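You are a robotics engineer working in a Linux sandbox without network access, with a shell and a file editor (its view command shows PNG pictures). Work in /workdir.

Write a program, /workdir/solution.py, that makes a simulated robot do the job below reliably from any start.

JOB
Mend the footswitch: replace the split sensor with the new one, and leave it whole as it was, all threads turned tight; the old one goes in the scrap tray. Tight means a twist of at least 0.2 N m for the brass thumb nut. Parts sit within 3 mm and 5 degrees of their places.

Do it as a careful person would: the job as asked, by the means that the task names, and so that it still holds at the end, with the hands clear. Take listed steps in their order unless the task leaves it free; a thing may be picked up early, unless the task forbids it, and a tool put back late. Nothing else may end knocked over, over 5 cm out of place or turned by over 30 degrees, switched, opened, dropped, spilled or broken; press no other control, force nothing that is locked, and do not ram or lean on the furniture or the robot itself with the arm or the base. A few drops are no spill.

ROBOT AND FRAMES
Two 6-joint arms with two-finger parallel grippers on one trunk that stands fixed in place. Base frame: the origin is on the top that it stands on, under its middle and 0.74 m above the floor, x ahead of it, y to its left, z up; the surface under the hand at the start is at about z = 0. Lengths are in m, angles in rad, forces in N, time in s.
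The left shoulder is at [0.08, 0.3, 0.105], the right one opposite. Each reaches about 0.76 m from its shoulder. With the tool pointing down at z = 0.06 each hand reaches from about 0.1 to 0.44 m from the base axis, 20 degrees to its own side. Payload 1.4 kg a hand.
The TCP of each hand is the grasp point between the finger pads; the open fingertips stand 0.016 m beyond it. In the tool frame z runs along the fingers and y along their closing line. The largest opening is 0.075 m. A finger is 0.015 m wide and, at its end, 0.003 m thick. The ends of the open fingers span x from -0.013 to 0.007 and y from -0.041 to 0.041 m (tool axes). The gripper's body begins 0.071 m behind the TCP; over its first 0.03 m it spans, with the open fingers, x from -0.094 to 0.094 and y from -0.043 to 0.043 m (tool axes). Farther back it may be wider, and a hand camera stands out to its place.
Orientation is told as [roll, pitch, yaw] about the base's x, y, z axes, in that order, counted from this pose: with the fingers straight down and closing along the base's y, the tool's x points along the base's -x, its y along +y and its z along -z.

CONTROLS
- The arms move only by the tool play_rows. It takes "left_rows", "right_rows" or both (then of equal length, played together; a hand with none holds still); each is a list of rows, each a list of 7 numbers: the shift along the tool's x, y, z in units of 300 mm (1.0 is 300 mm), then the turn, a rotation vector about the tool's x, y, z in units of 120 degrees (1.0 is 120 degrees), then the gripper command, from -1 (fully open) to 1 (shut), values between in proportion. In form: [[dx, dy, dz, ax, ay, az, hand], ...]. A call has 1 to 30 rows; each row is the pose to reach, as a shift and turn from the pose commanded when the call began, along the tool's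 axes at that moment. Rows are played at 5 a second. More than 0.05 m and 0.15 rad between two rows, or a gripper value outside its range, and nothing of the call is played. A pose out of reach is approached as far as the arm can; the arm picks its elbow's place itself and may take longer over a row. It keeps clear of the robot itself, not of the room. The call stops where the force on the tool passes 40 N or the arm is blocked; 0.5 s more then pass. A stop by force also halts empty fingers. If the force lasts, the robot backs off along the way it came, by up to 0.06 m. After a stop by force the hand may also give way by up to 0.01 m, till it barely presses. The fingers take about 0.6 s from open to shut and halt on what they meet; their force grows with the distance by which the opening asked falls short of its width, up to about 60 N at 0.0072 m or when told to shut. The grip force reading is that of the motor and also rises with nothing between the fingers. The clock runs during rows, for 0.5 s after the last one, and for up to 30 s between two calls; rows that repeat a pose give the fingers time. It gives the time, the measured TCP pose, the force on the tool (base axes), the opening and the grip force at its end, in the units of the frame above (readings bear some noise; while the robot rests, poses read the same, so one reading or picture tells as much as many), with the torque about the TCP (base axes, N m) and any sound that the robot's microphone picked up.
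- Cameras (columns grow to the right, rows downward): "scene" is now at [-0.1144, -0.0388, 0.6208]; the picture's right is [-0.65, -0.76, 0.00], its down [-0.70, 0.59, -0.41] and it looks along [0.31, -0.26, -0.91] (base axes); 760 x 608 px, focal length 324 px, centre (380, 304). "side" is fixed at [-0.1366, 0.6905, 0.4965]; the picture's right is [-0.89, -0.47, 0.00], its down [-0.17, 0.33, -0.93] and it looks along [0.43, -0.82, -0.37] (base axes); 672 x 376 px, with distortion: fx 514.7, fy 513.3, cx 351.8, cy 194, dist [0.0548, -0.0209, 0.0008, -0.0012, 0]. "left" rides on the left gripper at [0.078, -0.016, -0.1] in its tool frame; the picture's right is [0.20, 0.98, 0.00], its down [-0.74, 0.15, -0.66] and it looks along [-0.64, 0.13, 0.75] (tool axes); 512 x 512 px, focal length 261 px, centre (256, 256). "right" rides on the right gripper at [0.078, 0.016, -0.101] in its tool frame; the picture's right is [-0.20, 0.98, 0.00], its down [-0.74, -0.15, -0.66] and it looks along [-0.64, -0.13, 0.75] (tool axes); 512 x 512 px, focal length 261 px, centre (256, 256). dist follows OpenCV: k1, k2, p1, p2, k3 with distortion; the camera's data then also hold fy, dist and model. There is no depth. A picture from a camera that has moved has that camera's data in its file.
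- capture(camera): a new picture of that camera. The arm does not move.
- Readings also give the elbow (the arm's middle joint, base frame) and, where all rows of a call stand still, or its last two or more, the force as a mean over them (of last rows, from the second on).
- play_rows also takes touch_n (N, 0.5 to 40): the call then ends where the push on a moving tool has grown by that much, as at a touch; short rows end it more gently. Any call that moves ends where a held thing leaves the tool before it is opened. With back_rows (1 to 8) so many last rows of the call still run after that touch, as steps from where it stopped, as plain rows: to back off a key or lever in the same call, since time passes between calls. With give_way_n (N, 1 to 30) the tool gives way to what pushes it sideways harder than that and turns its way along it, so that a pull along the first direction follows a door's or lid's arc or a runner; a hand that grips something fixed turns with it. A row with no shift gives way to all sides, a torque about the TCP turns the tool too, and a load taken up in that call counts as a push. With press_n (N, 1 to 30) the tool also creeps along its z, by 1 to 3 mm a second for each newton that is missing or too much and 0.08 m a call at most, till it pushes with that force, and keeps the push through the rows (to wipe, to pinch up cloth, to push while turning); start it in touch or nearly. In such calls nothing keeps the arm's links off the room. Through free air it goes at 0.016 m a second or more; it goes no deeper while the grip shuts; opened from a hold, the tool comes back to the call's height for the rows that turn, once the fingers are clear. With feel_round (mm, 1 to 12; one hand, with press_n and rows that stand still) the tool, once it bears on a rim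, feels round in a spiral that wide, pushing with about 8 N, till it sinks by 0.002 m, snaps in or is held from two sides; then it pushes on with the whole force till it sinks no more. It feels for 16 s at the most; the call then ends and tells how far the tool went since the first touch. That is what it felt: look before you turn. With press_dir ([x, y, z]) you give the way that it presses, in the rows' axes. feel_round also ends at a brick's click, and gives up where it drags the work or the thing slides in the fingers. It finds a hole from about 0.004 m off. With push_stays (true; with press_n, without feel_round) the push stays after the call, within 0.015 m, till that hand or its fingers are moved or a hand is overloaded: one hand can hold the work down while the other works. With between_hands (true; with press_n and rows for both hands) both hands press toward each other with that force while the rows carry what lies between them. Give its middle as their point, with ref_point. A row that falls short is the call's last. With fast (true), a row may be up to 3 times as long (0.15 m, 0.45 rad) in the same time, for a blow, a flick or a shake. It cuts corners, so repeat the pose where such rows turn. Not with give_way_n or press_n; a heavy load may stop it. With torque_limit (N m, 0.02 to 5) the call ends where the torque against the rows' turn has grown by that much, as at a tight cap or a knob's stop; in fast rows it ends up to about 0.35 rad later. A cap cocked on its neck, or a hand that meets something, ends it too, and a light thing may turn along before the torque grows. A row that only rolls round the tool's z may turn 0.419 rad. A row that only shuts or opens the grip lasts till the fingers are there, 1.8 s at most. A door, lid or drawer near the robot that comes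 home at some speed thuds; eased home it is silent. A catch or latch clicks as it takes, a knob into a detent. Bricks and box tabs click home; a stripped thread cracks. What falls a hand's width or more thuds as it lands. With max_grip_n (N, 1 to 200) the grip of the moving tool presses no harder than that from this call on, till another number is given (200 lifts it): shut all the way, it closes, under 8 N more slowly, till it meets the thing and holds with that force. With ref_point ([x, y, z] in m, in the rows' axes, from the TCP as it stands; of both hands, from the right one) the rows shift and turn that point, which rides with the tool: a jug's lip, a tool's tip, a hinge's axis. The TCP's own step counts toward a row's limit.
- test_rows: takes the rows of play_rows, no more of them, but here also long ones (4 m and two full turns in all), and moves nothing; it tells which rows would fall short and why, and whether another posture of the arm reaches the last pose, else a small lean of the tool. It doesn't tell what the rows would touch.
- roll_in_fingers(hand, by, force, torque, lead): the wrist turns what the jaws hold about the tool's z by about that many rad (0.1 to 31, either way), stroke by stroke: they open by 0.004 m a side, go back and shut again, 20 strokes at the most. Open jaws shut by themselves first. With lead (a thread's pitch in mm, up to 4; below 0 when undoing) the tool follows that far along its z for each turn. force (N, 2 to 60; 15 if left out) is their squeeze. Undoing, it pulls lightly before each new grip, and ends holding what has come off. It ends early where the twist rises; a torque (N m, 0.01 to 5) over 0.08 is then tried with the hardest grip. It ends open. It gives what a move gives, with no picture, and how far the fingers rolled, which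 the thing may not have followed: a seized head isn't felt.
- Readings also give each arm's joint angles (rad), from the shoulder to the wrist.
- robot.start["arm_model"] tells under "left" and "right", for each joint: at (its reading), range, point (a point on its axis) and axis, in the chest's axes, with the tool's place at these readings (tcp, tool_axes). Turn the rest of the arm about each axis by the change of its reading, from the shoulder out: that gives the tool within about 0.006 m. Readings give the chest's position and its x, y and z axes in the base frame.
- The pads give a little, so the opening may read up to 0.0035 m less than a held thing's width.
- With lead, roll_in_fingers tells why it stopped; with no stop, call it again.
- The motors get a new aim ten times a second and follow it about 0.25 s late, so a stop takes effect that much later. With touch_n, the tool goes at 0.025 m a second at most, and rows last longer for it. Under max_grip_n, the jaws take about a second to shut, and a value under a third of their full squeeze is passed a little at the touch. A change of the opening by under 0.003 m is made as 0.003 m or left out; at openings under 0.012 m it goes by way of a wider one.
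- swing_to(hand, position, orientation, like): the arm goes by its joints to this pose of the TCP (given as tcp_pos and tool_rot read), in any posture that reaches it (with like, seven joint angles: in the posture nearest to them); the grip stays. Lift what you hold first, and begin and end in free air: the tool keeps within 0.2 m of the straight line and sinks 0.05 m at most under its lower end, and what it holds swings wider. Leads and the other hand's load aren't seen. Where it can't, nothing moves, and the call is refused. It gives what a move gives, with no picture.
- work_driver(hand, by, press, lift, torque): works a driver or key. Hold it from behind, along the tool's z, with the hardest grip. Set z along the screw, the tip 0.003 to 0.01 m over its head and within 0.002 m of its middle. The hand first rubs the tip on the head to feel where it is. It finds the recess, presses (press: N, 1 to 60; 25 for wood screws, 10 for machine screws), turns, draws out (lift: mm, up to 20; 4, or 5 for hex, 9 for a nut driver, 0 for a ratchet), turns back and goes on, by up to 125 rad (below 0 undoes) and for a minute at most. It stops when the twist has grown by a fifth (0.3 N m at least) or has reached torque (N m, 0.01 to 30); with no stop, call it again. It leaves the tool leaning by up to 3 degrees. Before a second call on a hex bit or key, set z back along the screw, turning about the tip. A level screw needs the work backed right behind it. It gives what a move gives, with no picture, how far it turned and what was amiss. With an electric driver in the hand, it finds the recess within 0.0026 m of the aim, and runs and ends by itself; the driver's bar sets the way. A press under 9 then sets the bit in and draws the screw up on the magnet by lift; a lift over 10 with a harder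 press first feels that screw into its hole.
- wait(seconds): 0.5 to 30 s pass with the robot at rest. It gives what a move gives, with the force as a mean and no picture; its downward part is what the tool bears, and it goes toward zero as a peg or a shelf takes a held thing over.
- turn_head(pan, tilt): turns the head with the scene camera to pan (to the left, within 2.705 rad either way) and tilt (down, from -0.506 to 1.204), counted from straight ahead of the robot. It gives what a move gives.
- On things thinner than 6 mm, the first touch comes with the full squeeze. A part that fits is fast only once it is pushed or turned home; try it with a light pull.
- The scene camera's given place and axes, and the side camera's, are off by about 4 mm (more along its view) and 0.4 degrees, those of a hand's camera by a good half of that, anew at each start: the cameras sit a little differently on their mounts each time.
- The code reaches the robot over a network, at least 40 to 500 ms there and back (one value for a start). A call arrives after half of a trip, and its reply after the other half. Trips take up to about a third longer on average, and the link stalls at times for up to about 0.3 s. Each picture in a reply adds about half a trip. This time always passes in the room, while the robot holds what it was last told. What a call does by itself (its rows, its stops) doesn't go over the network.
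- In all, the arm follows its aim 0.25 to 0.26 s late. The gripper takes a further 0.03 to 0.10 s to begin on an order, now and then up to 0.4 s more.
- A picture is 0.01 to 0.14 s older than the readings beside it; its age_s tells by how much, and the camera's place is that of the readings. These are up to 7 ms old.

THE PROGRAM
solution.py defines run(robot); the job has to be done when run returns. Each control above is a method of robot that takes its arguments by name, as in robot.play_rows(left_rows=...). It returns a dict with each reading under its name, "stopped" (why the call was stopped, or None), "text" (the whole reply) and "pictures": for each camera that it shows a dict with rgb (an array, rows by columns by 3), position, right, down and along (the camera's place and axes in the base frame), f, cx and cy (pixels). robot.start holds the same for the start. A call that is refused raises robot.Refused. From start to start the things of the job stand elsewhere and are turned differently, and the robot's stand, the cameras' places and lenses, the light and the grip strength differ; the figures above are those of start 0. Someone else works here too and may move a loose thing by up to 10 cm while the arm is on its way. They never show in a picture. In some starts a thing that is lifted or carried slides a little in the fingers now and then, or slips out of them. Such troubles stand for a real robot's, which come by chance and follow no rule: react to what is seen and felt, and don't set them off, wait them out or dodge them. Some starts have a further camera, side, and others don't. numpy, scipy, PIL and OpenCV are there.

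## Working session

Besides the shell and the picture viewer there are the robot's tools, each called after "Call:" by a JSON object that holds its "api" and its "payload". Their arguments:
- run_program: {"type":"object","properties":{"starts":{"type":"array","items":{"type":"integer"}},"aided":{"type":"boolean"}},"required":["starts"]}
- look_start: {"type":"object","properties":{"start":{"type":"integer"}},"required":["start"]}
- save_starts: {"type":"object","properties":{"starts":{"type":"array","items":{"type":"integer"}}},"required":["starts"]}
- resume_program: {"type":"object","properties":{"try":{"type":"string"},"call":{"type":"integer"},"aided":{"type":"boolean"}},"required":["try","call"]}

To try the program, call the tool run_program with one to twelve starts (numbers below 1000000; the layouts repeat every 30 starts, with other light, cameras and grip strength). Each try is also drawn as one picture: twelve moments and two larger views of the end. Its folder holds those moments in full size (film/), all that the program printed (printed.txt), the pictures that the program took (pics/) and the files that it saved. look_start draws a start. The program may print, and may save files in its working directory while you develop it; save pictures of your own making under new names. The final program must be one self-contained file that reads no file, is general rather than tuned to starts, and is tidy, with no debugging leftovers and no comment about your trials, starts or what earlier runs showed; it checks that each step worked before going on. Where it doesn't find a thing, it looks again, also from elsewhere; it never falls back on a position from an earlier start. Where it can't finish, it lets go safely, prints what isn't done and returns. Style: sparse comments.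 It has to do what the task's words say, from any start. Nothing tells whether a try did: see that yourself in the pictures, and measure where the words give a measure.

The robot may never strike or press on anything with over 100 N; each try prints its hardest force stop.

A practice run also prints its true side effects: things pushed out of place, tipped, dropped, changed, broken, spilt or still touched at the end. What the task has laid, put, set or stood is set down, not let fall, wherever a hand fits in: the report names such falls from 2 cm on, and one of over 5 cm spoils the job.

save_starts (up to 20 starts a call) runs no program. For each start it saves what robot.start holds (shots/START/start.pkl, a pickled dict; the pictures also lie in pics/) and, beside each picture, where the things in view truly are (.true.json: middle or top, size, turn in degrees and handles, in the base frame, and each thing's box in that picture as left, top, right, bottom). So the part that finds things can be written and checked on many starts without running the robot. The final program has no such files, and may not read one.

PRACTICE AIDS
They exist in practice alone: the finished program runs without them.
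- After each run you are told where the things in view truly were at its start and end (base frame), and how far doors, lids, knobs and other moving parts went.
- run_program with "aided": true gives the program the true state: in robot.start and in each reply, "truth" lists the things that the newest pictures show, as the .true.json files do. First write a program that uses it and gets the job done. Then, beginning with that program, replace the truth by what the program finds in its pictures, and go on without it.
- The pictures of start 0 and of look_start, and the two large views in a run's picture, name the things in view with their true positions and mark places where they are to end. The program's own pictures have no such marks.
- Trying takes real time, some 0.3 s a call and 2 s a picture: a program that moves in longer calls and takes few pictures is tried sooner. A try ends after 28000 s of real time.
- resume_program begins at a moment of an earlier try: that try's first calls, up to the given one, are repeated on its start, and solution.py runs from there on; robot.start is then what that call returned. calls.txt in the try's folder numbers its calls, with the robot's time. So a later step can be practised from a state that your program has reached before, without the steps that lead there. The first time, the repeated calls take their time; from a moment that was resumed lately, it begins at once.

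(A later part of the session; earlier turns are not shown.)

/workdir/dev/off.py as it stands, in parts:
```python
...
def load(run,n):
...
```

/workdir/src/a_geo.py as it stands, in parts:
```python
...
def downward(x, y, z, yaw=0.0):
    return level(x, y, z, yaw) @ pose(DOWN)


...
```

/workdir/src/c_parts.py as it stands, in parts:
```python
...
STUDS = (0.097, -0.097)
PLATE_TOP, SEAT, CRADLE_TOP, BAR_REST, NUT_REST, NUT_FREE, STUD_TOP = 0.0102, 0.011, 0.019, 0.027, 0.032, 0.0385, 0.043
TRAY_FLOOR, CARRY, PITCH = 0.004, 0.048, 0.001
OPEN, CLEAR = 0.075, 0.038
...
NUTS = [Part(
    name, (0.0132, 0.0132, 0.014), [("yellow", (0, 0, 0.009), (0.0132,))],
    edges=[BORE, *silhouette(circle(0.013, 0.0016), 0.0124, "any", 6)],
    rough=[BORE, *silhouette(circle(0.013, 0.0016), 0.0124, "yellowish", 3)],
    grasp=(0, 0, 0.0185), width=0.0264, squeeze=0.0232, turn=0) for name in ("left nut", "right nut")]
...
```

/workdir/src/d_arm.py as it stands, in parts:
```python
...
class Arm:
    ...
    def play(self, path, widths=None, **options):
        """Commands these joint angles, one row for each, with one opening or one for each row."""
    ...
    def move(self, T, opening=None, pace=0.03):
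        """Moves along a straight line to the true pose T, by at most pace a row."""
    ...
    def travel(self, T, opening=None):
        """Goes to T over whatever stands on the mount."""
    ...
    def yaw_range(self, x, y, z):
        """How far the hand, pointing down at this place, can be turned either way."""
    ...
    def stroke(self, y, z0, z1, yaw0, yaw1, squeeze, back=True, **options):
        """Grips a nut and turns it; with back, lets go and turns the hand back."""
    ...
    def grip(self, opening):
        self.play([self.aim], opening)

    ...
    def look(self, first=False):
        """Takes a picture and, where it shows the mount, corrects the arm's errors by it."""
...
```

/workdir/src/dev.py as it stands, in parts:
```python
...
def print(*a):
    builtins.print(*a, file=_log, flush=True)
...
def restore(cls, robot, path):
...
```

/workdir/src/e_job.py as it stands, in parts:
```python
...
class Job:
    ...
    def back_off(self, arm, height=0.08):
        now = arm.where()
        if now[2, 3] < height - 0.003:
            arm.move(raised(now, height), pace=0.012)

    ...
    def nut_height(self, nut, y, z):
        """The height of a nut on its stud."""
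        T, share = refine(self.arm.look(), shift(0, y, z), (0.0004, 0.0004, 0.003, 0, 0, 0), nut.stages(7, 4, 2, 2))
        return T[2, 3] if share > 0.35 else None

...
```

```bash
cd /workdir && for r in 007_start0 008_start0 009_start0 010_start0 011_start0; do echo == $r; ls runs/$r | head -20 | tr '\n' ' '; echo; (cat runs/$r/log.txt 2>/dev/null || cat runs/$r/printed.txt) | grep -i "play\|roll\|torque" | head -40 | cut -c1-220; done; cat src/x4.py | head -60
```

```text
== 007_start0
calls.txt film film.png k k000.pkl k001.pkl k002.pkl k003.pkl k004.pkl k005.pkl k006.pkl k007.pkl k008.pkl pics printed.txt solution.py 
  2s play r 5  [17.1 -0.3 129.4|0.0 0.0 0.2] aim-q [ 1. -8.  5.  3.  0.  5.] w75.0 F [1.3, 0.7, 1.1]  
  4s play r 9  [1.0 49.2 100.6|0.1 0.2 -68.7] aim-q [ 7. -2.  4. -0.  4.  7.] w75.0 F [2.7, -0.9, 1.2]  
  7s play r 9  [-1.2 95.3 75.3|0.1 0.2 -0.6] aim-q [ 8.  6. -5. -2.  3. -3.] w45.1 F [-0.4, 0.0, 1.5]  
  8s play r 3  [1.6 97.7 53.8|0.2 -0.3 -0.3] aim-q [ 1.  3. 11. -9.  0. -4.] w45.1 F [0.2, 0.5, 0.2]  
  9s play r 1  [1.5 97.7 53.9|0.3 -0.5 -0.4] aim-q [ 1.  7.  8. -6.  1. -5.] w45.1 F [0.1, 0.0, 0.5]  
  11s play r 2 {'max_grip_n': 15} [0.4 96.5 52.7|-0.1 -0.4 -0.2] aim-q [ 0.  7.  3. -5. -5. -3.] w26.4 F [0.2, 1.1, -0.1]  
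80.5 ['fingers rolled: -8.552', 'strokes: 4'] [-0.8 96.6 52.2|-0.5 0.2 127.5] 0.075 [0.702, -0.141, 0.0, 2.253, 1.037, 1.592, -1.525]
156.3 ['fingers rolled: -9.425', 'strokes: 4'] [0.5 96.7 56.3|-0.7 -0.1 124.2] 0.0746 [0.698, -0.145, 0.0, 2.238, 1.047, 1.585, -1.471]
235.2 ['fingers rolled: -9.599', 'strokes: 4'] [-0.0 96.7 60.6|-0.9 -0.7 130.4] 0.075 [0.691, -0.175, 0.0, 2.241, 1.072, 1.573, -1.59]
== 008_start0
calls.txt film film.png pics printed.txt solution.py 
  2s play r 5  [1.0 -0.4 100.2|0.0 0.1 0.3] aim-q [ 1. -5.  5. -1.  0.  6.] w75.0 F [1.3, 0.7, 1.0]  
== 009_start0
calls.txt film film.png k k000.pkl k001.pkl k002.pkl k003.pkl k004.pkl k005.pkl k006.pkl k007.pkl k008.pkl log.txt pics printed.txt solution.py 
  2s play r 5  [14.1 0.3 129.4|-0.1 0.3 0.1] aim-q [ 3. -8.  5.  2.  3.  5.] w75.0 F [2.0, 0.9, 1.2] M 0.01 G 0.0  
  6s play r 14  [0.2 97.1 75.1|0.1 -0.3 -94.3] aim-q [ 2. -9. 10. -6.  0.  4.] w40.9 F [2.9, -0.4, 1.1] M 0.0 G 0.1  
  7s play r 3  [0.2 96.7 50.6|0.1 -0.1 -94.5] aim-q [-5.  8.  6. -3. -7. -8.] w40.9 F [-0.4, 0.4, 2.6] M 0.03 G 0.0  
  8s play r 1  [0.4 97.3 49.5|-0.2 0.1 -94.3] aim-q [-1.  2.  6. -0. -2. -3.] w25.5 F [-0.4, 1.2, 0.0] M 0.04 G 15.1  
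  11s play r 13 {'fast': True} [0.5 98.8 50.3|-0.6 -0.1 151.7] aim-q [ -7.  -6.   3.  16.  10. -11.] w25.3 F [1.0, 2.5, -0.4] M -0.01 G 14.1  
  12s play r 1  [-1.6 96.3 49.6|0.3 0.4 152.4] aim-q [-7. -6.  1.  9.  7. -4.] w40.3 F [0.4, 1.4, 0.3] M 0.03 G 0.1  
  15s play r 13 {'fast': True} [-0.6 98.6 52.0|-0.2 0.2 -94.4] aim-q [ 1. -8. 11. -1. -1.  2.] w40.3 F [0.8, -0.3, 1.0] M -0.01 G 0.0  
  16s play r 1  [-0.9 97.8 51.7|-0.1 0.3 -94.5] aim-q [ 5. -3.  6.  2.  0.  4.] w25.7 F [2.6, 0.2, 0.7] M -0.05 G 17.7  
  19s play r 13 {'fast': True} [1.3 97.3 52.7|-0.1 0.3 151.6] aim-q [ -7.  -9.  11.   5.   1. -13.] w25.5 F [0.6, 0.4, 0.4] M -0.07 G 16.7  
  20s play r 1  [1.1 97.2 52.7|-0.1 0.4 151.9] aim-q [-7. -7.  9.  5. -0. -8.] w39.6 F [1.0, 0.4, 0.3] M -0.01 G 0.0  
  24s play r 13 {'fast': True} [-0.5 97.2 51.3|-0.4 0.1 -94.5] aim-q [  7. -11.   7.   2.  -0.   5.] w39.6 F [1.3, 0.1, -0.1] M 0.02 G 0.0  
  24s play r 1  [-1.2 97.5 51.3|-0.5 0.2 -94.5] aim-q [  7. -10.   6.   1.   2.   5.] w25.7 F [1.5, -1.0, 0.9] M 0.0 G 17.6  
  28s play r 13 {'fast': True} [0.5 97.7 52.4|-0.2 0.1 151.8] aim-q [ -7.  -6.   6.   9.   5. -10.] w25.7 F [1.3, 0.7, 0.8] M -0.07 G 16.1  
  29s play r 1  [0.8 97.2 52.3|-0.3 0.1 151.6] aim-q [ -4.  -6.   5.  10.   6. -10.] w39.8 F [1.2, 1.0, 0.3] M -0.02 G 0.1  
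  32s play r 13 {'fast': True} [-0.6 97.1 52.0|-0.1 -0.1 -94.4] aim-q [ 3. -8.  6.  4. -1.  4.] w39.8 F [3.4, -0.8, -0.3] M 0.05 G 0.1  
  33s play r 1  [-1.2 96.8 52.0|0.0 -0.1 -94.6] aim-q [ 3. -3.  2.  4. -2. -0.] w26.2 F [2.8, -0.4, 0.7] M 0.05 G 17.9  
  36s play r 13 {'fast': True} [-0.3 98.4 53.1|0.0 -0.4 151.7] aim-q [ -8. -14.  13.   1.   1. -13.] w26.0 F [0.7, 1.0, 1.3] M -0.01 G 17.8  
  37s play r 1  [-0.1 97.6 53.5|-0.2 -0.4 152.0] aim-q [-2. -6.  9.  3.  3. -1.] w40.0 F [0.4, 0.8, 0.0] M -0.03 G 0.1  
  40s play r 13 {'fast': True} [0.3 96.7 53.2|0.0 -0.2 -94.3] aim-q [ 5. -9.  9.  3.  1.  7.] w40.0 F [1.3, 0.4, 0.7] M -0.01 G 0.1  
  41s play r 1  [-1.2 96.2 52.6|0.0 -0.2 -94.3] aim-q [ 5. -3.  2.  4.  1.  7.] w26.2 F [2.3, -0.5, -0.8] M 0.04 G 18.7  
  44s play r 13 {'fast': True} [-0.1 98.1 53.6|-0.2 -0.5 151.7] aim-q [ -3. -10.  10.   5.   5.  -8.] w26.2 F [0.6, 1.2, 1.9] M -0.07 G 18.4  
  45s play r 1  [-0.4 96.0 54.3|-0.1 -0.4 151.8] aim-q [ -0. -10.   9.   0.   3.   1.] w40.3 F [-0.1, 1.3, 1.0] M 0.01 G 0.0  
  48s play r 13 {'fast': True} [0.8 96.4 54.0|0.3 -0.2 -94.5] aim-q [ 5. -6.  7.  6. -0.  4.] w40.3 F [1.5, -0.6, 0.2] M 0.04 G 0.0  
  50s play r 1  [-0.8 96.6 54.0|-0.0 -0.4 -94.4] aim-q [ 1. -6.  8. -1. -1.  2.] w26.0 F [1.1, 0.2, 1.2] M -0.04 G 16.6  
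  53s play r 13 {'fast': True} [0.8 96.7 55.3|0.0 -0.1 151.6] aim-q [ -1. -10.  12.   0.  -4.  -7.] w26.0 F [0.5, 0.9, 0.5] M -0.08 G 16.8  
  53s play r 1  [-0.8 95.8 54.7|-0.1 -0.2 152.0] aim-q [ 0. -0.  3.  2. -1.  1.] w39.8 F [0.3, 1.1, 0.1] M -0.01 G 0.0  
  57s play r 13 {'fast': True} [-0.8 96.1 54.1|0.1 -0.4 -94.3] aim-q [ 3. -5.  4.  3. -2.  5.] w39.8 F [1.1, -0.1, -0.8] M 0.0 G 0.0  
  58s play r 1  [-0.9 96.0 54.0|-0.0 -0.4 -94.3] aim-q [ 4. -6.  5.  2. -1.  6.] w25.3 F [1.4, -1.1, 0.8] M 0.01 G 16.6  
  61s play r 13 {'fast': True} [0.2 97.2 55.4|-0.2 -0.1 151.7] aim-q [-3. -5.  6.  6. -2. -7.] w25.3 F [1.2, 2.5, 0.8] M -0.05 G 15.7  
  62s play r 1  [-0.6 96.7 54.5|-0.1 -0.1 151.9] aim-q [-5. -5.  2.  7. -3. -6.] w40.3 F [1.0, 0.4, 0.8] M -0.03 G 0.1  
  65s play r 13 {'fast': True} [-0.2 96.4 54.8|0.1 -0.3 -94.4] aim-q [ 4. -6.  5.  5. -0.  4.] w40.3 F [1.4, -1.0, 0.6] M 0.05 G 0.1  
  66s play r 1  [-0.8 96.5 55.1|0.0 -0.3 -94.3] aim-q [ 3. -5.  5.  2.  0.  6.] w25.5 F [1.7, -0.2, 0.5] M -0.01 G 13.3  
  69s play r 13 {'fast': True} [0.8 97.2 56.4|-0.1 0.0 151.5] aim-q [ -4. -10.  11.   4.  -5. -12.] w25.5 F [0.2, 1.3, 1.9] M -0.05 G 12.8  
  70s play r 1  [0.2 96.3 56.2|0.2 -0.2 151.9] aim-q [-1. -9. 10. -1. -3. -2.] w40.5 F [-0.7, 0.2, 1.6] M -0.02 G 0.1  
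  73s play r 13 {'fast': True} [-0.7 97.2 55.0|0.1 -0.3 -94.4] aim-q [-1. -6.  3.  6. -1. -2.] w40.5 F [1.4, -0.7, 1.6] M 0.04 G 0.1  
  74s play r 1  [-0.6 96.7 54.7|0.1 -0.3 -94.5] aim-q [ 1. -6.  2.  7. -1. -1.] w26.0 F [1.8, 1.5, 0.5] M 0.0 G 17.6  
  77s play r 13 {'fast': True} [0.8 96.8 56.8|-0.1 0.1 151.8] aim-q [-3. -8.  8.  6. -6. -6.] w26.0 F [1.5, 0.5, -0.6] M 0.0 G 17.8  
  78s play r 1  [0.5 96.7 57.1|-0.3 -0.0 151.8] aim-q [-1. -3.  7.  5. -1. -4.] w39.8 F [0.3, 0.7, 0.3] M 0.01 G 0.2  
  82s play r 13 {'fast': True} [-0.6 96.2 56.1|-0.0 -0.5 -94.5] aim-q [ 3. -7.  6.  1. -2.  1.] w39.8 F [1.7, -0.7, -0.2] M 0.01 G 0.0  
  82s play r 1  [-0.6 96.2 56.1|-0.2 -0.3 -94.5] aim-q [ 5. -8.  7.  1.  0.  2.] w26.0 F [0.7, 0.4, -0.2] M 0.03 G 23.0  
== 010_start0
calls.txt cp_nut0.pkl cp_nut1.pkl cp_oldup.pkl cp_overbar.pkl cp_overold.pkl cp_survey.pkl film film.png k k000.pkl k001.pkl k002.pkl k003.pkl k004.pkl k005.pkl k006.pkl k007.pkl k008.pkl k009.pkl 
  2s play r 5  [14.1 0.9 129.5|-0.3 0.1 0.2] aim-q [-2. -5.  3.  5.  0.  2.] w75.0 F [1.8, 1.0, 1.3] M 0.01 G 0.0  
  6s play r 14  [-0.4 97.0 80.2|-0.0 -0.1 -94.2] aim-q [ 4. -7.  8. -6.  4.  7.] w38.1 F [1.8, -0.9, 1.1] M 0.0 G 0.1  
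  7s play r 3  [-0.0 97.2 49.7|-0.3 -0.1 -94.3] aim-q [-6.  1.  8. -4. -5. -5.] w38.1 F [0.6, 1.5, 2.4] M 0.01 G 0.0  
  13s play r 27 {'fast': True} [-0.7 96.8 51.2|0.1 0.0 -94.5] aim-q [ 5. -2.  3.  5. -1.  4.] w38.3 F [1.7, 0.6, -0.2] M -0.02 G 0.0  
  20s play r 27 {'fast': True} [0.2 97.0 51.9|-0.0 -0.0 -94.4] aim-q [ 5. -9.  9.  3. -0.  5.] w38.5 F [1.7, -0.1, -0.2] M 0.03 G 0.0  
  26s play r 27 {'fast': True} [0.2 97.5 51.4|0.1 0.0 -94.3] aim-q [ 3. -9.  4. 10. -0.  6.] w37.6 F [2.0, -1.3, 1.0] M 0.01 G 0.2  
  32s play r 27 {'fast': True} [-0.3 96.3 52.6|-0.0 -0.2 -94.1] aim-q [ 7. -8.  6.  5. -2. 11.] w38.1 F [2.2, -0.5, -0.2] M 0.01 G 0.0  
  39s play r 27 {'fast': True} [-0.5 98.2 53.3|-0.3 0.0 -94.4] aim-q [  1. -12.   8.   3.  -3.   1.] w38.1 F [0.0, -1.6, -0.9] M 0.02 G 0.0  
  45s play r 27 {'fast': True} [0.5 96.5 54.6|0.1 -0.4 -94.3] aim-q [  3. -10.  11.   2.  -2.   6.] w38.1 F [1.1, -1.0, -0.4] M 0.04 G 0.1  
  51s play r 27 {'fast': True} [-0.6 98.6 56.1|-0.2 0.3 -94.3] aim-q [ 3. -8. 10.  0.  2.  5.] w38.5 F [1.6, 0.3, 0.8] M 0.01 G 0.1  
  58s play r 27 {'fast': True} [0.6 95.9 56.5|0.2 -0.4 -94.4] aim-q [ 5. -7. 10.  1. -3.  5.] w38.5 F [1.8, -0.3, -0.5] M 0.03 G 0.1  
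  64s play r 27 {'fast': True} [0.1 98.0 56.7|0.1 0.3 -94.3] aim-q [ 5. -6.  5.  8. -1.  7.] w37.6 F [1.7, -0.5, 0.5] M -0.01 G 0.2  
  71s play r 27 {'fast': True} [0.3 96.9 57.5|0.0 -0.4 -94.5] aim-q [ 1. -9. 10.  1. -2.  0.] w38.1 F [0.5, -0.6, 0.9] M 0.03 G 0.1  
  73s play r 6 {'fast': True} [1.7 97.6 57.4|0.2 -0.6 0.2] aim-q [ 5. 10. -8.  4. -5. -3.] w26.2 F [-1.5, -1.4, 0.1] M -0.05 G 19.1  
  74s play r 3  [1.0 95.7 63.5|-0.3 0.0 -0.1] aim-q [ -2. -13. -11.  12.  -0.   2.] w26.2 F [0.6, -0.3, -2.3] M 0.02 G 19.0  
  75s play r 2  [37.2 111.3 64.9|0.1 -0.1 -0.3] aim-q [ -3.   7. -12.  10.  -4.  -2.] w26.2 F [-1.7, -1.7, -1.5] M 0.0 G 18.8  
  76s play r 3  [36.8 111.7 31.1|-0.1 -0.0 0.4] aim-q [ 3.  4.  3.  3.  4. -1.] w26.2 F [0.9, -0.6, 3.2] M 0.02 G 18.8  
  77s play r 1  [36.7 110.9 30.9|-0.2 -0.2 -0.1] aim-q [ -0.  15.  11. -14.  -9.   3.] w26.2 F [-0.5, -1.3, 4.5] M -0.01 G 18.9  
  79s play r 1  [36.7 110.0 31.4|-0.2 -0.3 -0.1] aim-q [  1.  16.  11. -15.  -9.   5.] w38.3 F [0.2, 0.2, 0.4] M -0.01 G 0.0  
  80s play r 2  [38.1 111.6 78.5|-0.3 0.2 -0.0] aim-q [  5. -16.  -3.   5.   2.  -6.] w38.3 F [0.5, -0.4, -0.8] M 0.03 G 0.0  
  84s play r 18  [4.6 -67.3 79.5|0.2 -0.3 -125.9] aim-q [-6. -7.  4.  5. -5.  8.] w38.3 F [1.6, 0.1, -0.3] M 0.03 G 0.0  
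  85s play r 3  [-1.4 -97.9 80.2|0.2 -0.1 -147.4] aim-q [-1. -1.  4.  3. -3.  5.] w38.3 F [0.1, -0.4, 1.3] M -0.03 G 0.0  
  87s play r 3  [-0.5 -97.6 49.8|-0.2 -0.1 -147.1] aim-q [ 4.  2.  8. -4.  5. -1.] w38.3 F [0.0, 0.0, 1.1] M -0.02 G 0.1  
  93s play r 27 {'fast': True} [0.1 -96.2 49.9|0.0 -0.1 -147.2] aim-q [ 0. -7.  2.  8. -2. -1.] w37.8 F [1.2, -2.0, 0.6] M 0.04 G 0.0  
  100s play r 27 {'fast': True} [-0.7 -95.1 52.3|-0.1 0.2 -147.3] aim-q [ 3.  1.  2.  1. -1. -0.] w38.1 F [0.9, -2.2, 1.0] M 0.03 G 0.0  
  106s play r 27 {'fast': True} [-1.0 -97.0 51.8|-0.0 -0.4 -147.0] aim-q [ 4. -7.  5.  3. -1.  5.] w38.1 F [1.3, -1.3, 0.4] M 0.02 G 0.1  
  113s play r 27 {'fast': True} [0.5 -95.6 53.9|0.0 0.4 -147.1] aim-q [ 4. -2.  5.  4.  2.  4.] w38.1 F [-0.8, 0.1, 0.0] M 0.03 G 0.0  
  119s play r 27 {'fast': True} [-1.2 -97.1 53.3|0.1 -0.4 -147.1] aim-q [ 3. -5.  4.  3. -3.  3.] w37.6 F [0.5, -1.3, 0.1] M 0.04 G 0.1  
  126s play r 27 {'fast': True} [-0.3 -95.1 55.2|0.0 0.3 -146.9] aim-q [3. 1. 3. 3. 0. 6.] w38.5 F [2.4, -1.0, 0.9] M 0.03 G 0.1  
  132s play r 27 {'fast': True} [0.2 -98.1 55.1|0.2 -0.3 -147.3] aim-q [ 4. -8.  8.  6. -2.  0.] w38.5 F [-0.2, -0.9, 0.3] M 0.06 G 0.0  
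  138s play r 27 {'fast': True} [0.3 -96.1 55.0|0.0 0.2 -147.0] aim-q [ 4. -6.  1. 10. -2.  6.] w38.5 F [0.7, -0.6, 0.2] M 0.05 G 0.1  
  145s play r 27 {'fast': True} [-1.1 -97.5 56.8|0.0 -0.4 -147.2] aim-q [ 5. -6.  8. -0. -1.  3.] w37.4 F [0.7, -0.7, 1.6] M 0.01 G 0.0  
  152s play r 27 {'fast': True} [0.7 -95.8 57.6|0.1 0.4 -147.2] aim-q [ 3. -2.  3.  7. -0.  2.] w37.8 F [1.3, -1.8, 0.6] M -0.01 G 0.1  
  154s play r 9 {'fast': True} [0.1 -96.4 57.6|-0.2 -0.0 -0.1] aim-q [  1.  -5.   6.  -3.   1. -11.] w26.0 F [-0.1, -1.9, -0.1] M -0.05 G 17.4  
  156s play r 3  [-0.0 -96.0 64.9|-0.2 0.2 0.2] aim-q [ -2.  -9. -11.   7.  -5.   2.] w26.0 F [0.3, -0.5, -1.8] M -0.01 G 17.3  
  157s play r 2  [36.5 -111.2 65.0|0.1 0.2 -0.0] aim-q [-6.  4. -9.  4. -5. -6.] w26.0 F [-3.1, 0.8, -0.8] M 0.01 G 17.3  
  158s play r 3  [37.1 -111.0 32.6|-0.1 0.0 0.1] aim-q [ 2.  7.  5. -1.  3.  4.] w26.0 F [-0.4, -0.3, 0.9] M 0.0 G 17.3  
  159s play r 1  [37.2 -110.6 30.1|-0.1 -0.2 -0.1] aim-q [ -8.  14.   8.  -8.  -5. -10.] w26.0 F [0.7, 1.5, 5.7] M -0.01 G 16.8  
  160s play r 1  [37.5 -109.2 30.4|0.1 -0.1 0.2] aim-q [ -9.  13.  10. -12.  -4.  -9.] w37.8 F [0.5, 0.3, -0.2] M -0.02 G 0.0  
  161s play r 2  [36.6 -112.5 79.3|-0.3 0.1 -0.3] aim-q [-5. -8. -9.  7. -1.  1.] w37.8 F [2.0, -0.3, 0.6] M 0.05 G 0.1  
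== 011_start0
calls.txt film film.png k k000.pkl k001.pkl k002.pkl k003.pkl k004.pkl k005.pkl k006.pkl k007.pkl k008.pkl k009.pkl k010.pkl log.txt pics printed.txt solution.py 
  2s play r 5  [14.1 0.3 129.4|-0.1 0.3 0.1] aim-q [ 3. -8.  5.  2.  3.  5.] w75.0 F [2.0, 0.9, 1.2] M 0.01 G 0.0  
  5s play r 13  [0.3 -1.1 100.2|0.2 -0.3 -86.1] aim-q [-4. -5.  7. -2.  1.  4.] w75.0 F [2.4, -0.4, 0.8] M -0.01 G 0.1  
  10s play r 18  [-0.9 -0.3 99.6|1.0 -0.6 37.7] aim-q [ 6. -6.  5.  2.  6. -5.] w75.0 F [0.7, -0.1, 1.7] M 0.01 G 0.0  
  11s play r 7  [0.0 0.1 100.6|-0.0 0.3 85.9] aim-q [  1.  -8.   9.   2.  -0. -11.] w75.0 F [1.9, -0.5, 0.0] M -0.02 G 0.0  
  16s play r 18  [-0.7 -106.6 113.6|0.3 0.2 -37.9] aim-q [-10.   5. -10.   2.  -4.  -2.] w75.0 F [0.3, 0.5, -0.3] M 0.03 G 0.0  
  18s play r 7  [-1.8 -150.6 119.2|-0.3 0.1 -86.1] aim-q [ -1.   7. -10.   3.   2.   7.] w75.0 F [-0.6, 2.4, -1.6] M 0.03 G 0.1  
  19s play r 4  [-32.4 -258.9 119.5|-0.0 -0.0 -100.3] aim-q [ -6.  12. -14.   7.  -6.  -6.] w75.0 F [-1.4, 3.6, -2.0] M -0.05 G 0.0  
  23s play r 15  [-2.9 -258.8 127.7|0.2 0.4 0.2] aim-q [ 3. -8. -2.  6.  2. -5.] w75.0 F [1.4, -1.8, 0.5] M -0.01 G 0.0  
  26s play r 12  [-1.8 103.4 120.0|0.6 0.5 0.2] aim-q [-1.  4. -6. -6.  9.  3.] w75.0 F [-1.0, -2.3, -1.7] M 0.02 G 0.0  
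  28s play r 8  [-1.3 319.0 102.1|-0.1 -0.3 -13.7] aim-q [ 5. 15. -9. -0. -0. 11.] w45.1 F [-2.3, -4.1, -1.1] M 0.02 G 0.0  
  30s play r 2  [0.2 318.4 52.1|0.2 0.1 -14.1] aim-q [ 2. 17. -0. -4. -1.  0.] w45.1 F [-2.0, -1.8, -0.1] M 0.01 G 0.1  
  33s play r 13  [-1.2 321.1 100.3|-0.0 -0.2 76.0] aim-q [  5.  -3. -13.   9.   5.  -5.] w75.0 F [-1.0, -0.8, -0.3] M -0.05 G 0.1  
  36s play r 12  [-1.4 321.8 67.0|0.4 -0.0 158.0] aim-q [  4. -17.  10.  -4.   5.  -5.] w75.0 F [1.6, 2.8, -0.2] M -0.01 G 0.0  
left_ft_torque: [0.01, -0.01, -0.02]
right_ft_torque: [-0.03, 0.02, 0.02]
left_ft_torque: [0.02, 0.02, -0.01]
right_ft_torque: [-0.05, 0.02, -0.02]
left_ft_torque: [-0.03, 0.01, 0.01]
right_ft_torque: [0.01, 0.01, 0.02]

class Job:
    def __init__(self, robot):
        self.robot = robot = Counting(robot)
        m = truth(robot, robot.start, 'sensor mount')[0]['centre']
        self.arms = {h: Arm(robot, h, level(m[0], m[1], 0)) for h in ('left', 'right')}
        self.arm = self.arms['right' if m[1] < -0.1 else 'left']
    def nutz(self, y, z):
        T, good = refine(self.arm.look(), shift(0, y, z), np.array([0.0005, 0.0005, 0.003, 0, 0, 0]), [(NUT_ROUGH, r) for r in (7, 4)] + [(NUT_EDGES, 2)] * 2)
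        return T[2, 3]
    def undo(self, y):
        arm = self.arm; z = NUT_REST
        lo, hi = arm.yaw_range(0, y, 0.055); print(lo, hi)
        arm.move(downward(0, y, 0.08, lo), CLEAR); arm.look(True)
        arm.move(downward(0, y, z + 0.0185, lo), pace=0.01)
        self.nutz(y, z)
        for k in range(10):
            z1 = z + (hi - lo) / 6283
            arm.stroke(y, z + 0.0185, z1 + 0.0185, lo, hi, 0.022 if k == 0 else 0.0235); z = z1
            if k in (1, 5, 7, 8, 9): print('stroke', k, z, self.nutz(y, z))
        arm.stroke(y, z + 0.0185, z + 0.0185, lo, 0, 0.0235, back=False)
        arm.look()
        arm.move(downward(0, y, 0.066, 0), pace=0.004); arm.look()
        arm.move(downward(0.037, y * 1.15, 0.066, 0), pace=0.02)
        arm.move(downward(0.037, y * 1.15, 0.033, 0), pace=0.015); arm.look()
        arm.move(downward(0.037, y * 1.15, 0.028, 0), pace=0.005); arm.look()
        arm.grip(CLEAR)
        arm.move(downward(0.037, y * 1.15, 0.08, 0)); arm.look()
def run(robot):
    job = Job(robot); arm = job.arm
    arm.move(downward(0.015, 0, 0.13))
    arm.calibrate_eye()
    arm.look(True)
    checkpoint(job, 'survey')
    job.undo(0.097); checkpoint(job, 'nut0')
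    job.undo(-0.097); checkpoint(job, 'nut1')
    arm.move(downward(0, 0, 0.12, 0), OPEN); arm.look()
    arm.move(downward(0, 0.02, 0.10, -np.pi / 2), 0.03); arm.look()
    arm.move(downward(0, 0.0, 0.065, -np.pi / 2)); arm.look()
    checkpoint(job, 'overbar')
    arm.move(downward(0, 0.0, 0.050, -np.pi / 2), pace=0.008); arm.look()
    arm.grip(0.006); arm.look()
    arm.move(downward(0, 0.0, 0.072, -np.pi / 2), pace=0.004); arm.look()
    arm.move(downward(0.08, 0.05, 0.072, -np.pi / 2), pace=0.02); arm.look()
    arm.move(downward(0.08, 0.05, 0.027, -np.pi / 2), pace=0.015); arm.look()
    arm.move(downward(0.08, 0.05, 0.022, -np.pi / 2), pace=0.005); arm.look()
    arm.grip(0.03)
    arm.move(downward(0.08, 0.05, 0.09, -np.pi / 2)); arm.look()
    arm.move(downward(0.02, 0, 0.12, 0), OPEN); arm.look()
    arm.move(downward(0.0, 0.03, 0.08, -np.pi / 2), 0.04); arm.look()
    arm.move(downward(0.0, 0.0, 0.05, -np.pi / 2), 0.04); arm.look()
    checkpoint(job, 'overold')
    arm.move(downward(0.0, 0.0, 0.031, -np.pi / 2), pace=0.008); arm.look()
    arm.grip(0.016); arm.look()
    arm.move(downward(0.0, 0.0, 0.06, -np.pi / 2), pace=0.004); arm.look()
    arm.move(downward(-0.03, -0.05, 0.075, -np.pi / 2)); arm.look()
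    checkpoint(job, 'oldup')
```

```bash
cd /workdir && cat > src/x6.py <<'EOF'

def run(robot):
    job = restore(Job, robot, '/workdir/runs/013_start0/cp_nuton1.pkl')
    arm, nut, y = job.arm, NUTS[1], STUDS[1]
    grasp = nut.hold[2, 3] - 0.0005
    z = job.nut_height(nut, y, NUT_FREE)
    low, high = arm.yaw_range(0, y, 0.055)
    drop = PITCH * (high - low) / (2 * np.pi)
    arm.travel(downward(0, y, 0.08, high), CLEAR)
    arm.look()
    arm.move(downward(0, y, z + grasp, high), pace=0.01)
    for count in range(16):
        z1 = max(z - drop, NUT_REST)
        arm.stroke(y, z + grasp, z1 + grasp, high, low, nut.squeeze, torque_limit=0.12)
        z = z1
        if arm.halted:
            arm.grip(CLEAR)
            print('height', job.nut_height(nut, y, z1))
            if z < 0.0335: break
            arm.move(downward(0, y, z + grasp, high))
    z = NUT_REST
    mid = (low + high) / 2
    def ramp_(yaw, step, count, limit):
        arm.move(downward(0, y, z + grasp, yaw - 4 * step), CLEAR); arm.look()
        arm.move(downward(0, y, z + grasp, yaw), CLEAR)
        arm.grip(0.0)
        for k in range(1, count):
            q = arm.aim.copy(); q[5] += step * np.sign(arm.axes[5, 2]); arm.play([q])
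            if abs(arm.reply[arm.hand + '_ft_torque'][2]) > limit or arm.halted: break
        arm.look()
        arm.grip(CLEAR); arm.look()
    print('--- tighten'); ramp_(mid + 0.3, -0.025, 25, 0.42)
    print('--- loosen'); ramp_(mid - 0.3, 0.015, 25, 2)
    print('--- tighten hard'); ramp_(mid + 0.6, -0.04, 36, 2)
    job.back_off(arm)
EOF
cat > buildx.sh <<'EOF'
#!/bin/bash
cd /workdir
{ cat src/a_geo.py src/b_edges.py src/c_parts.py src/d_arm.py src/dev.py; echo "RESUME = None; STOP = ''"; cat src/e_job.py src/$1.py; } > solution.py
python3 -m py_compile solution.py; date
EOF
chmod +x buildx.sh; ./buildx.sh x6; python3 -c "
import json;d=json.load(open('shots/0/pics/000_scene.true.json')) if __import__('os').path.exists('shots/0/pics/000_scene.true.json') else None
print(json.dumps(d)[:1500])"
```

```text
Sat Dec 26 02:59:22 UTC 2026
{"time_s": 0.0, "things": [{"name": "sensor", "centre": [0.256, 0.031, 0.008], "size": [0.15, 0.02, 0.016], "yaw": 166.0, "tilt": 0, "foot_top_z": [0.0, 0.016], "box": [216, 287, 250, 355]}, {"name": "red pressure bar", "centre": [0.257, -0.29, 0.037], "size": [0.224, 0.026, 0.019], "yaw": -90.0, "tilt": 0, "foot_top_z": [0.027, 0.046], "box": [311, 205, 385, 261]}, {"name": "brass thumb nut", "centre": [0.257, -0.193, 0.039], "size": [0.027, 0.026, 0.014], "yaw": -90.0, "tilt": 0, "foot_top_z": [0.032, 0.046], "box": [312, 244, 326, 257]}, {"name": "brass thumb nut", "centre": [0.257, -0.387, 0.039], "size": [0.027, 0.026, 0.014], "yaw": -90.0, "tilt": 0, "foot_top_z": [0.032, 0.046]}, {"name": "split sensor", "centre": [0.257, -0.29, 0.019], "size": [0.15, 0.02, 0.016], "yaw": -90.0, "tilt": 0, "foot_top_z": [0.011, 0.027], "box": [331, 217, 383, 254]}, {"name": "scrap tray", "top": [0.225, -0.55, 0.004], "size": [0.194, 0.094], "yaw":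 -101.0}, {"name": "yellow lead", "centre": [0.344, 0.29, 0.003], "corners": [[0.421, 0.306, 0.002], [0.25, 0.312, 0.007], [0.25, 0.268, 0.007], [0.418, 0.269, 0.002]], "top_z": 0.007, "box": [65, 335, 121, 416]}, {"name": "red lead", "centre": [0.344, 0.36, 0.003], "corners": [[0.421, 0.377, 0.002], [0.25, 0.382, 0.007], [0.25, 0.338, 0.007], [0.417, 0.34, 0.002]], "top_z": 0.007, "box": [28, 358, 83, 444]}, {"name": "green lead", "centre": [0.344, 0.22, 0.003], "corners": [[0.42, 0.235, 0.002], [0.25, 0.242, 0.007], [0.25, 0.198, 0.007], [0.
```

Call:
{"api": "resume_program", "payload": {"try": "013_start0", "call": 230}}

```text
start 0: the program ran to its end; ended at 513 s after 110 calls; force stops 0; side effects: none; picture: runs/014_start0/film.png
truly, at the start (base frame, m): sensor middle [0.256, 0.031, 0.008], turned 166.0 degrees; red pressure bar middle [0.257, -0.29, 0.037], turned -90.0 degrees; brass thumb nut middle [0.257, -0.193, 0.039], turned -90.0 degrees; brass thumb nut middle [0.257, -0.387, 0.039], turned -90.0 degrees; split sensor middle [0.257, -0.29, 0.019], turned -90.0 degrees; scrap tray top [0.225, -0.55, 0.004], turned -101.0 degrees; yellow lead middle [0.344, 0.29, 0.003]; red lead middle [0.344, 0.36, 0.003]; green lead middle [0.344, 0.22, 0.003]; sensor mount middle [0.257, -0.29, 0.022], turned -90.0 degrees; teal t-shirt middle [0.53, -0.166, 0.046], its own corners (two of the hem, then the upper outer ends) [[0.629, -0.209, 0.002], [0.597, -0.19, 0.002], [0.627, -0.127, 0.031], [0.626, -0.14, 0.004]], the middle of its top edge [0.472, -0.145, 0.079], 13% lying open; yellow jack plug middle [0.217, 0.312, 0.007], turned -96.0 degrees; yellow jack plug middle [0.217, 0.268, 0.007], turned -114.0 degrees; red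 jack plug middle [0.217, 0.338, 0.007], turned -95.0 degrees; green jack plug middle [0.217, 0.242, 0.007], turned -111.0 degrees; red jack plug middle [0.217, 0.382, 0.007], turned -95.0 degrees
truly, at the end (base frame, m): sensor middle [0.258, -0.287, 0.019], turned 90.0 degrees; red pressure bar middle [0.257, -0.287, 0.037], turned -90.0 degrees; brass thumb nut middle [0.258, -0.19, 0.039], turned 122.0 degrees; brass thumb nut middle [0.258, -0.384, 0.039], turned -19.0 degrees; split sensor middle [0.225, -0.54, 0.012], turned -102.0 degrees; scrap tray top [0.225, -0.55, 0.004], turned -101.0 degrees; sensor mount middle [0.258, -0.287, 0.022], turned -90.0 degrees; yellow lead middle [0.344, 0.29, 0.003]; red lead middle [0.344, 0.36, 0.003]; green lead middle [0.344, 0.22, 0.003]; yellow jack plug middle [0.217, 0.312, 0.007], turned -96.0 degrees; yellow jack plug middle [0.217, 0.268, 0.007], turned -114.0 degrees; red jack plug middle [0.217, 0.338, 0.007], turned -95.0 degrees; green jack plug middle [0.217, 0.242, 0.007], turned -111.0 degrees; red jack plug middle [0.217, 0.382, 0.007], turned -95.0 degrees; green jack plug middle [0.217, 0.198, 0.007], turned -101.0 degrees
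```

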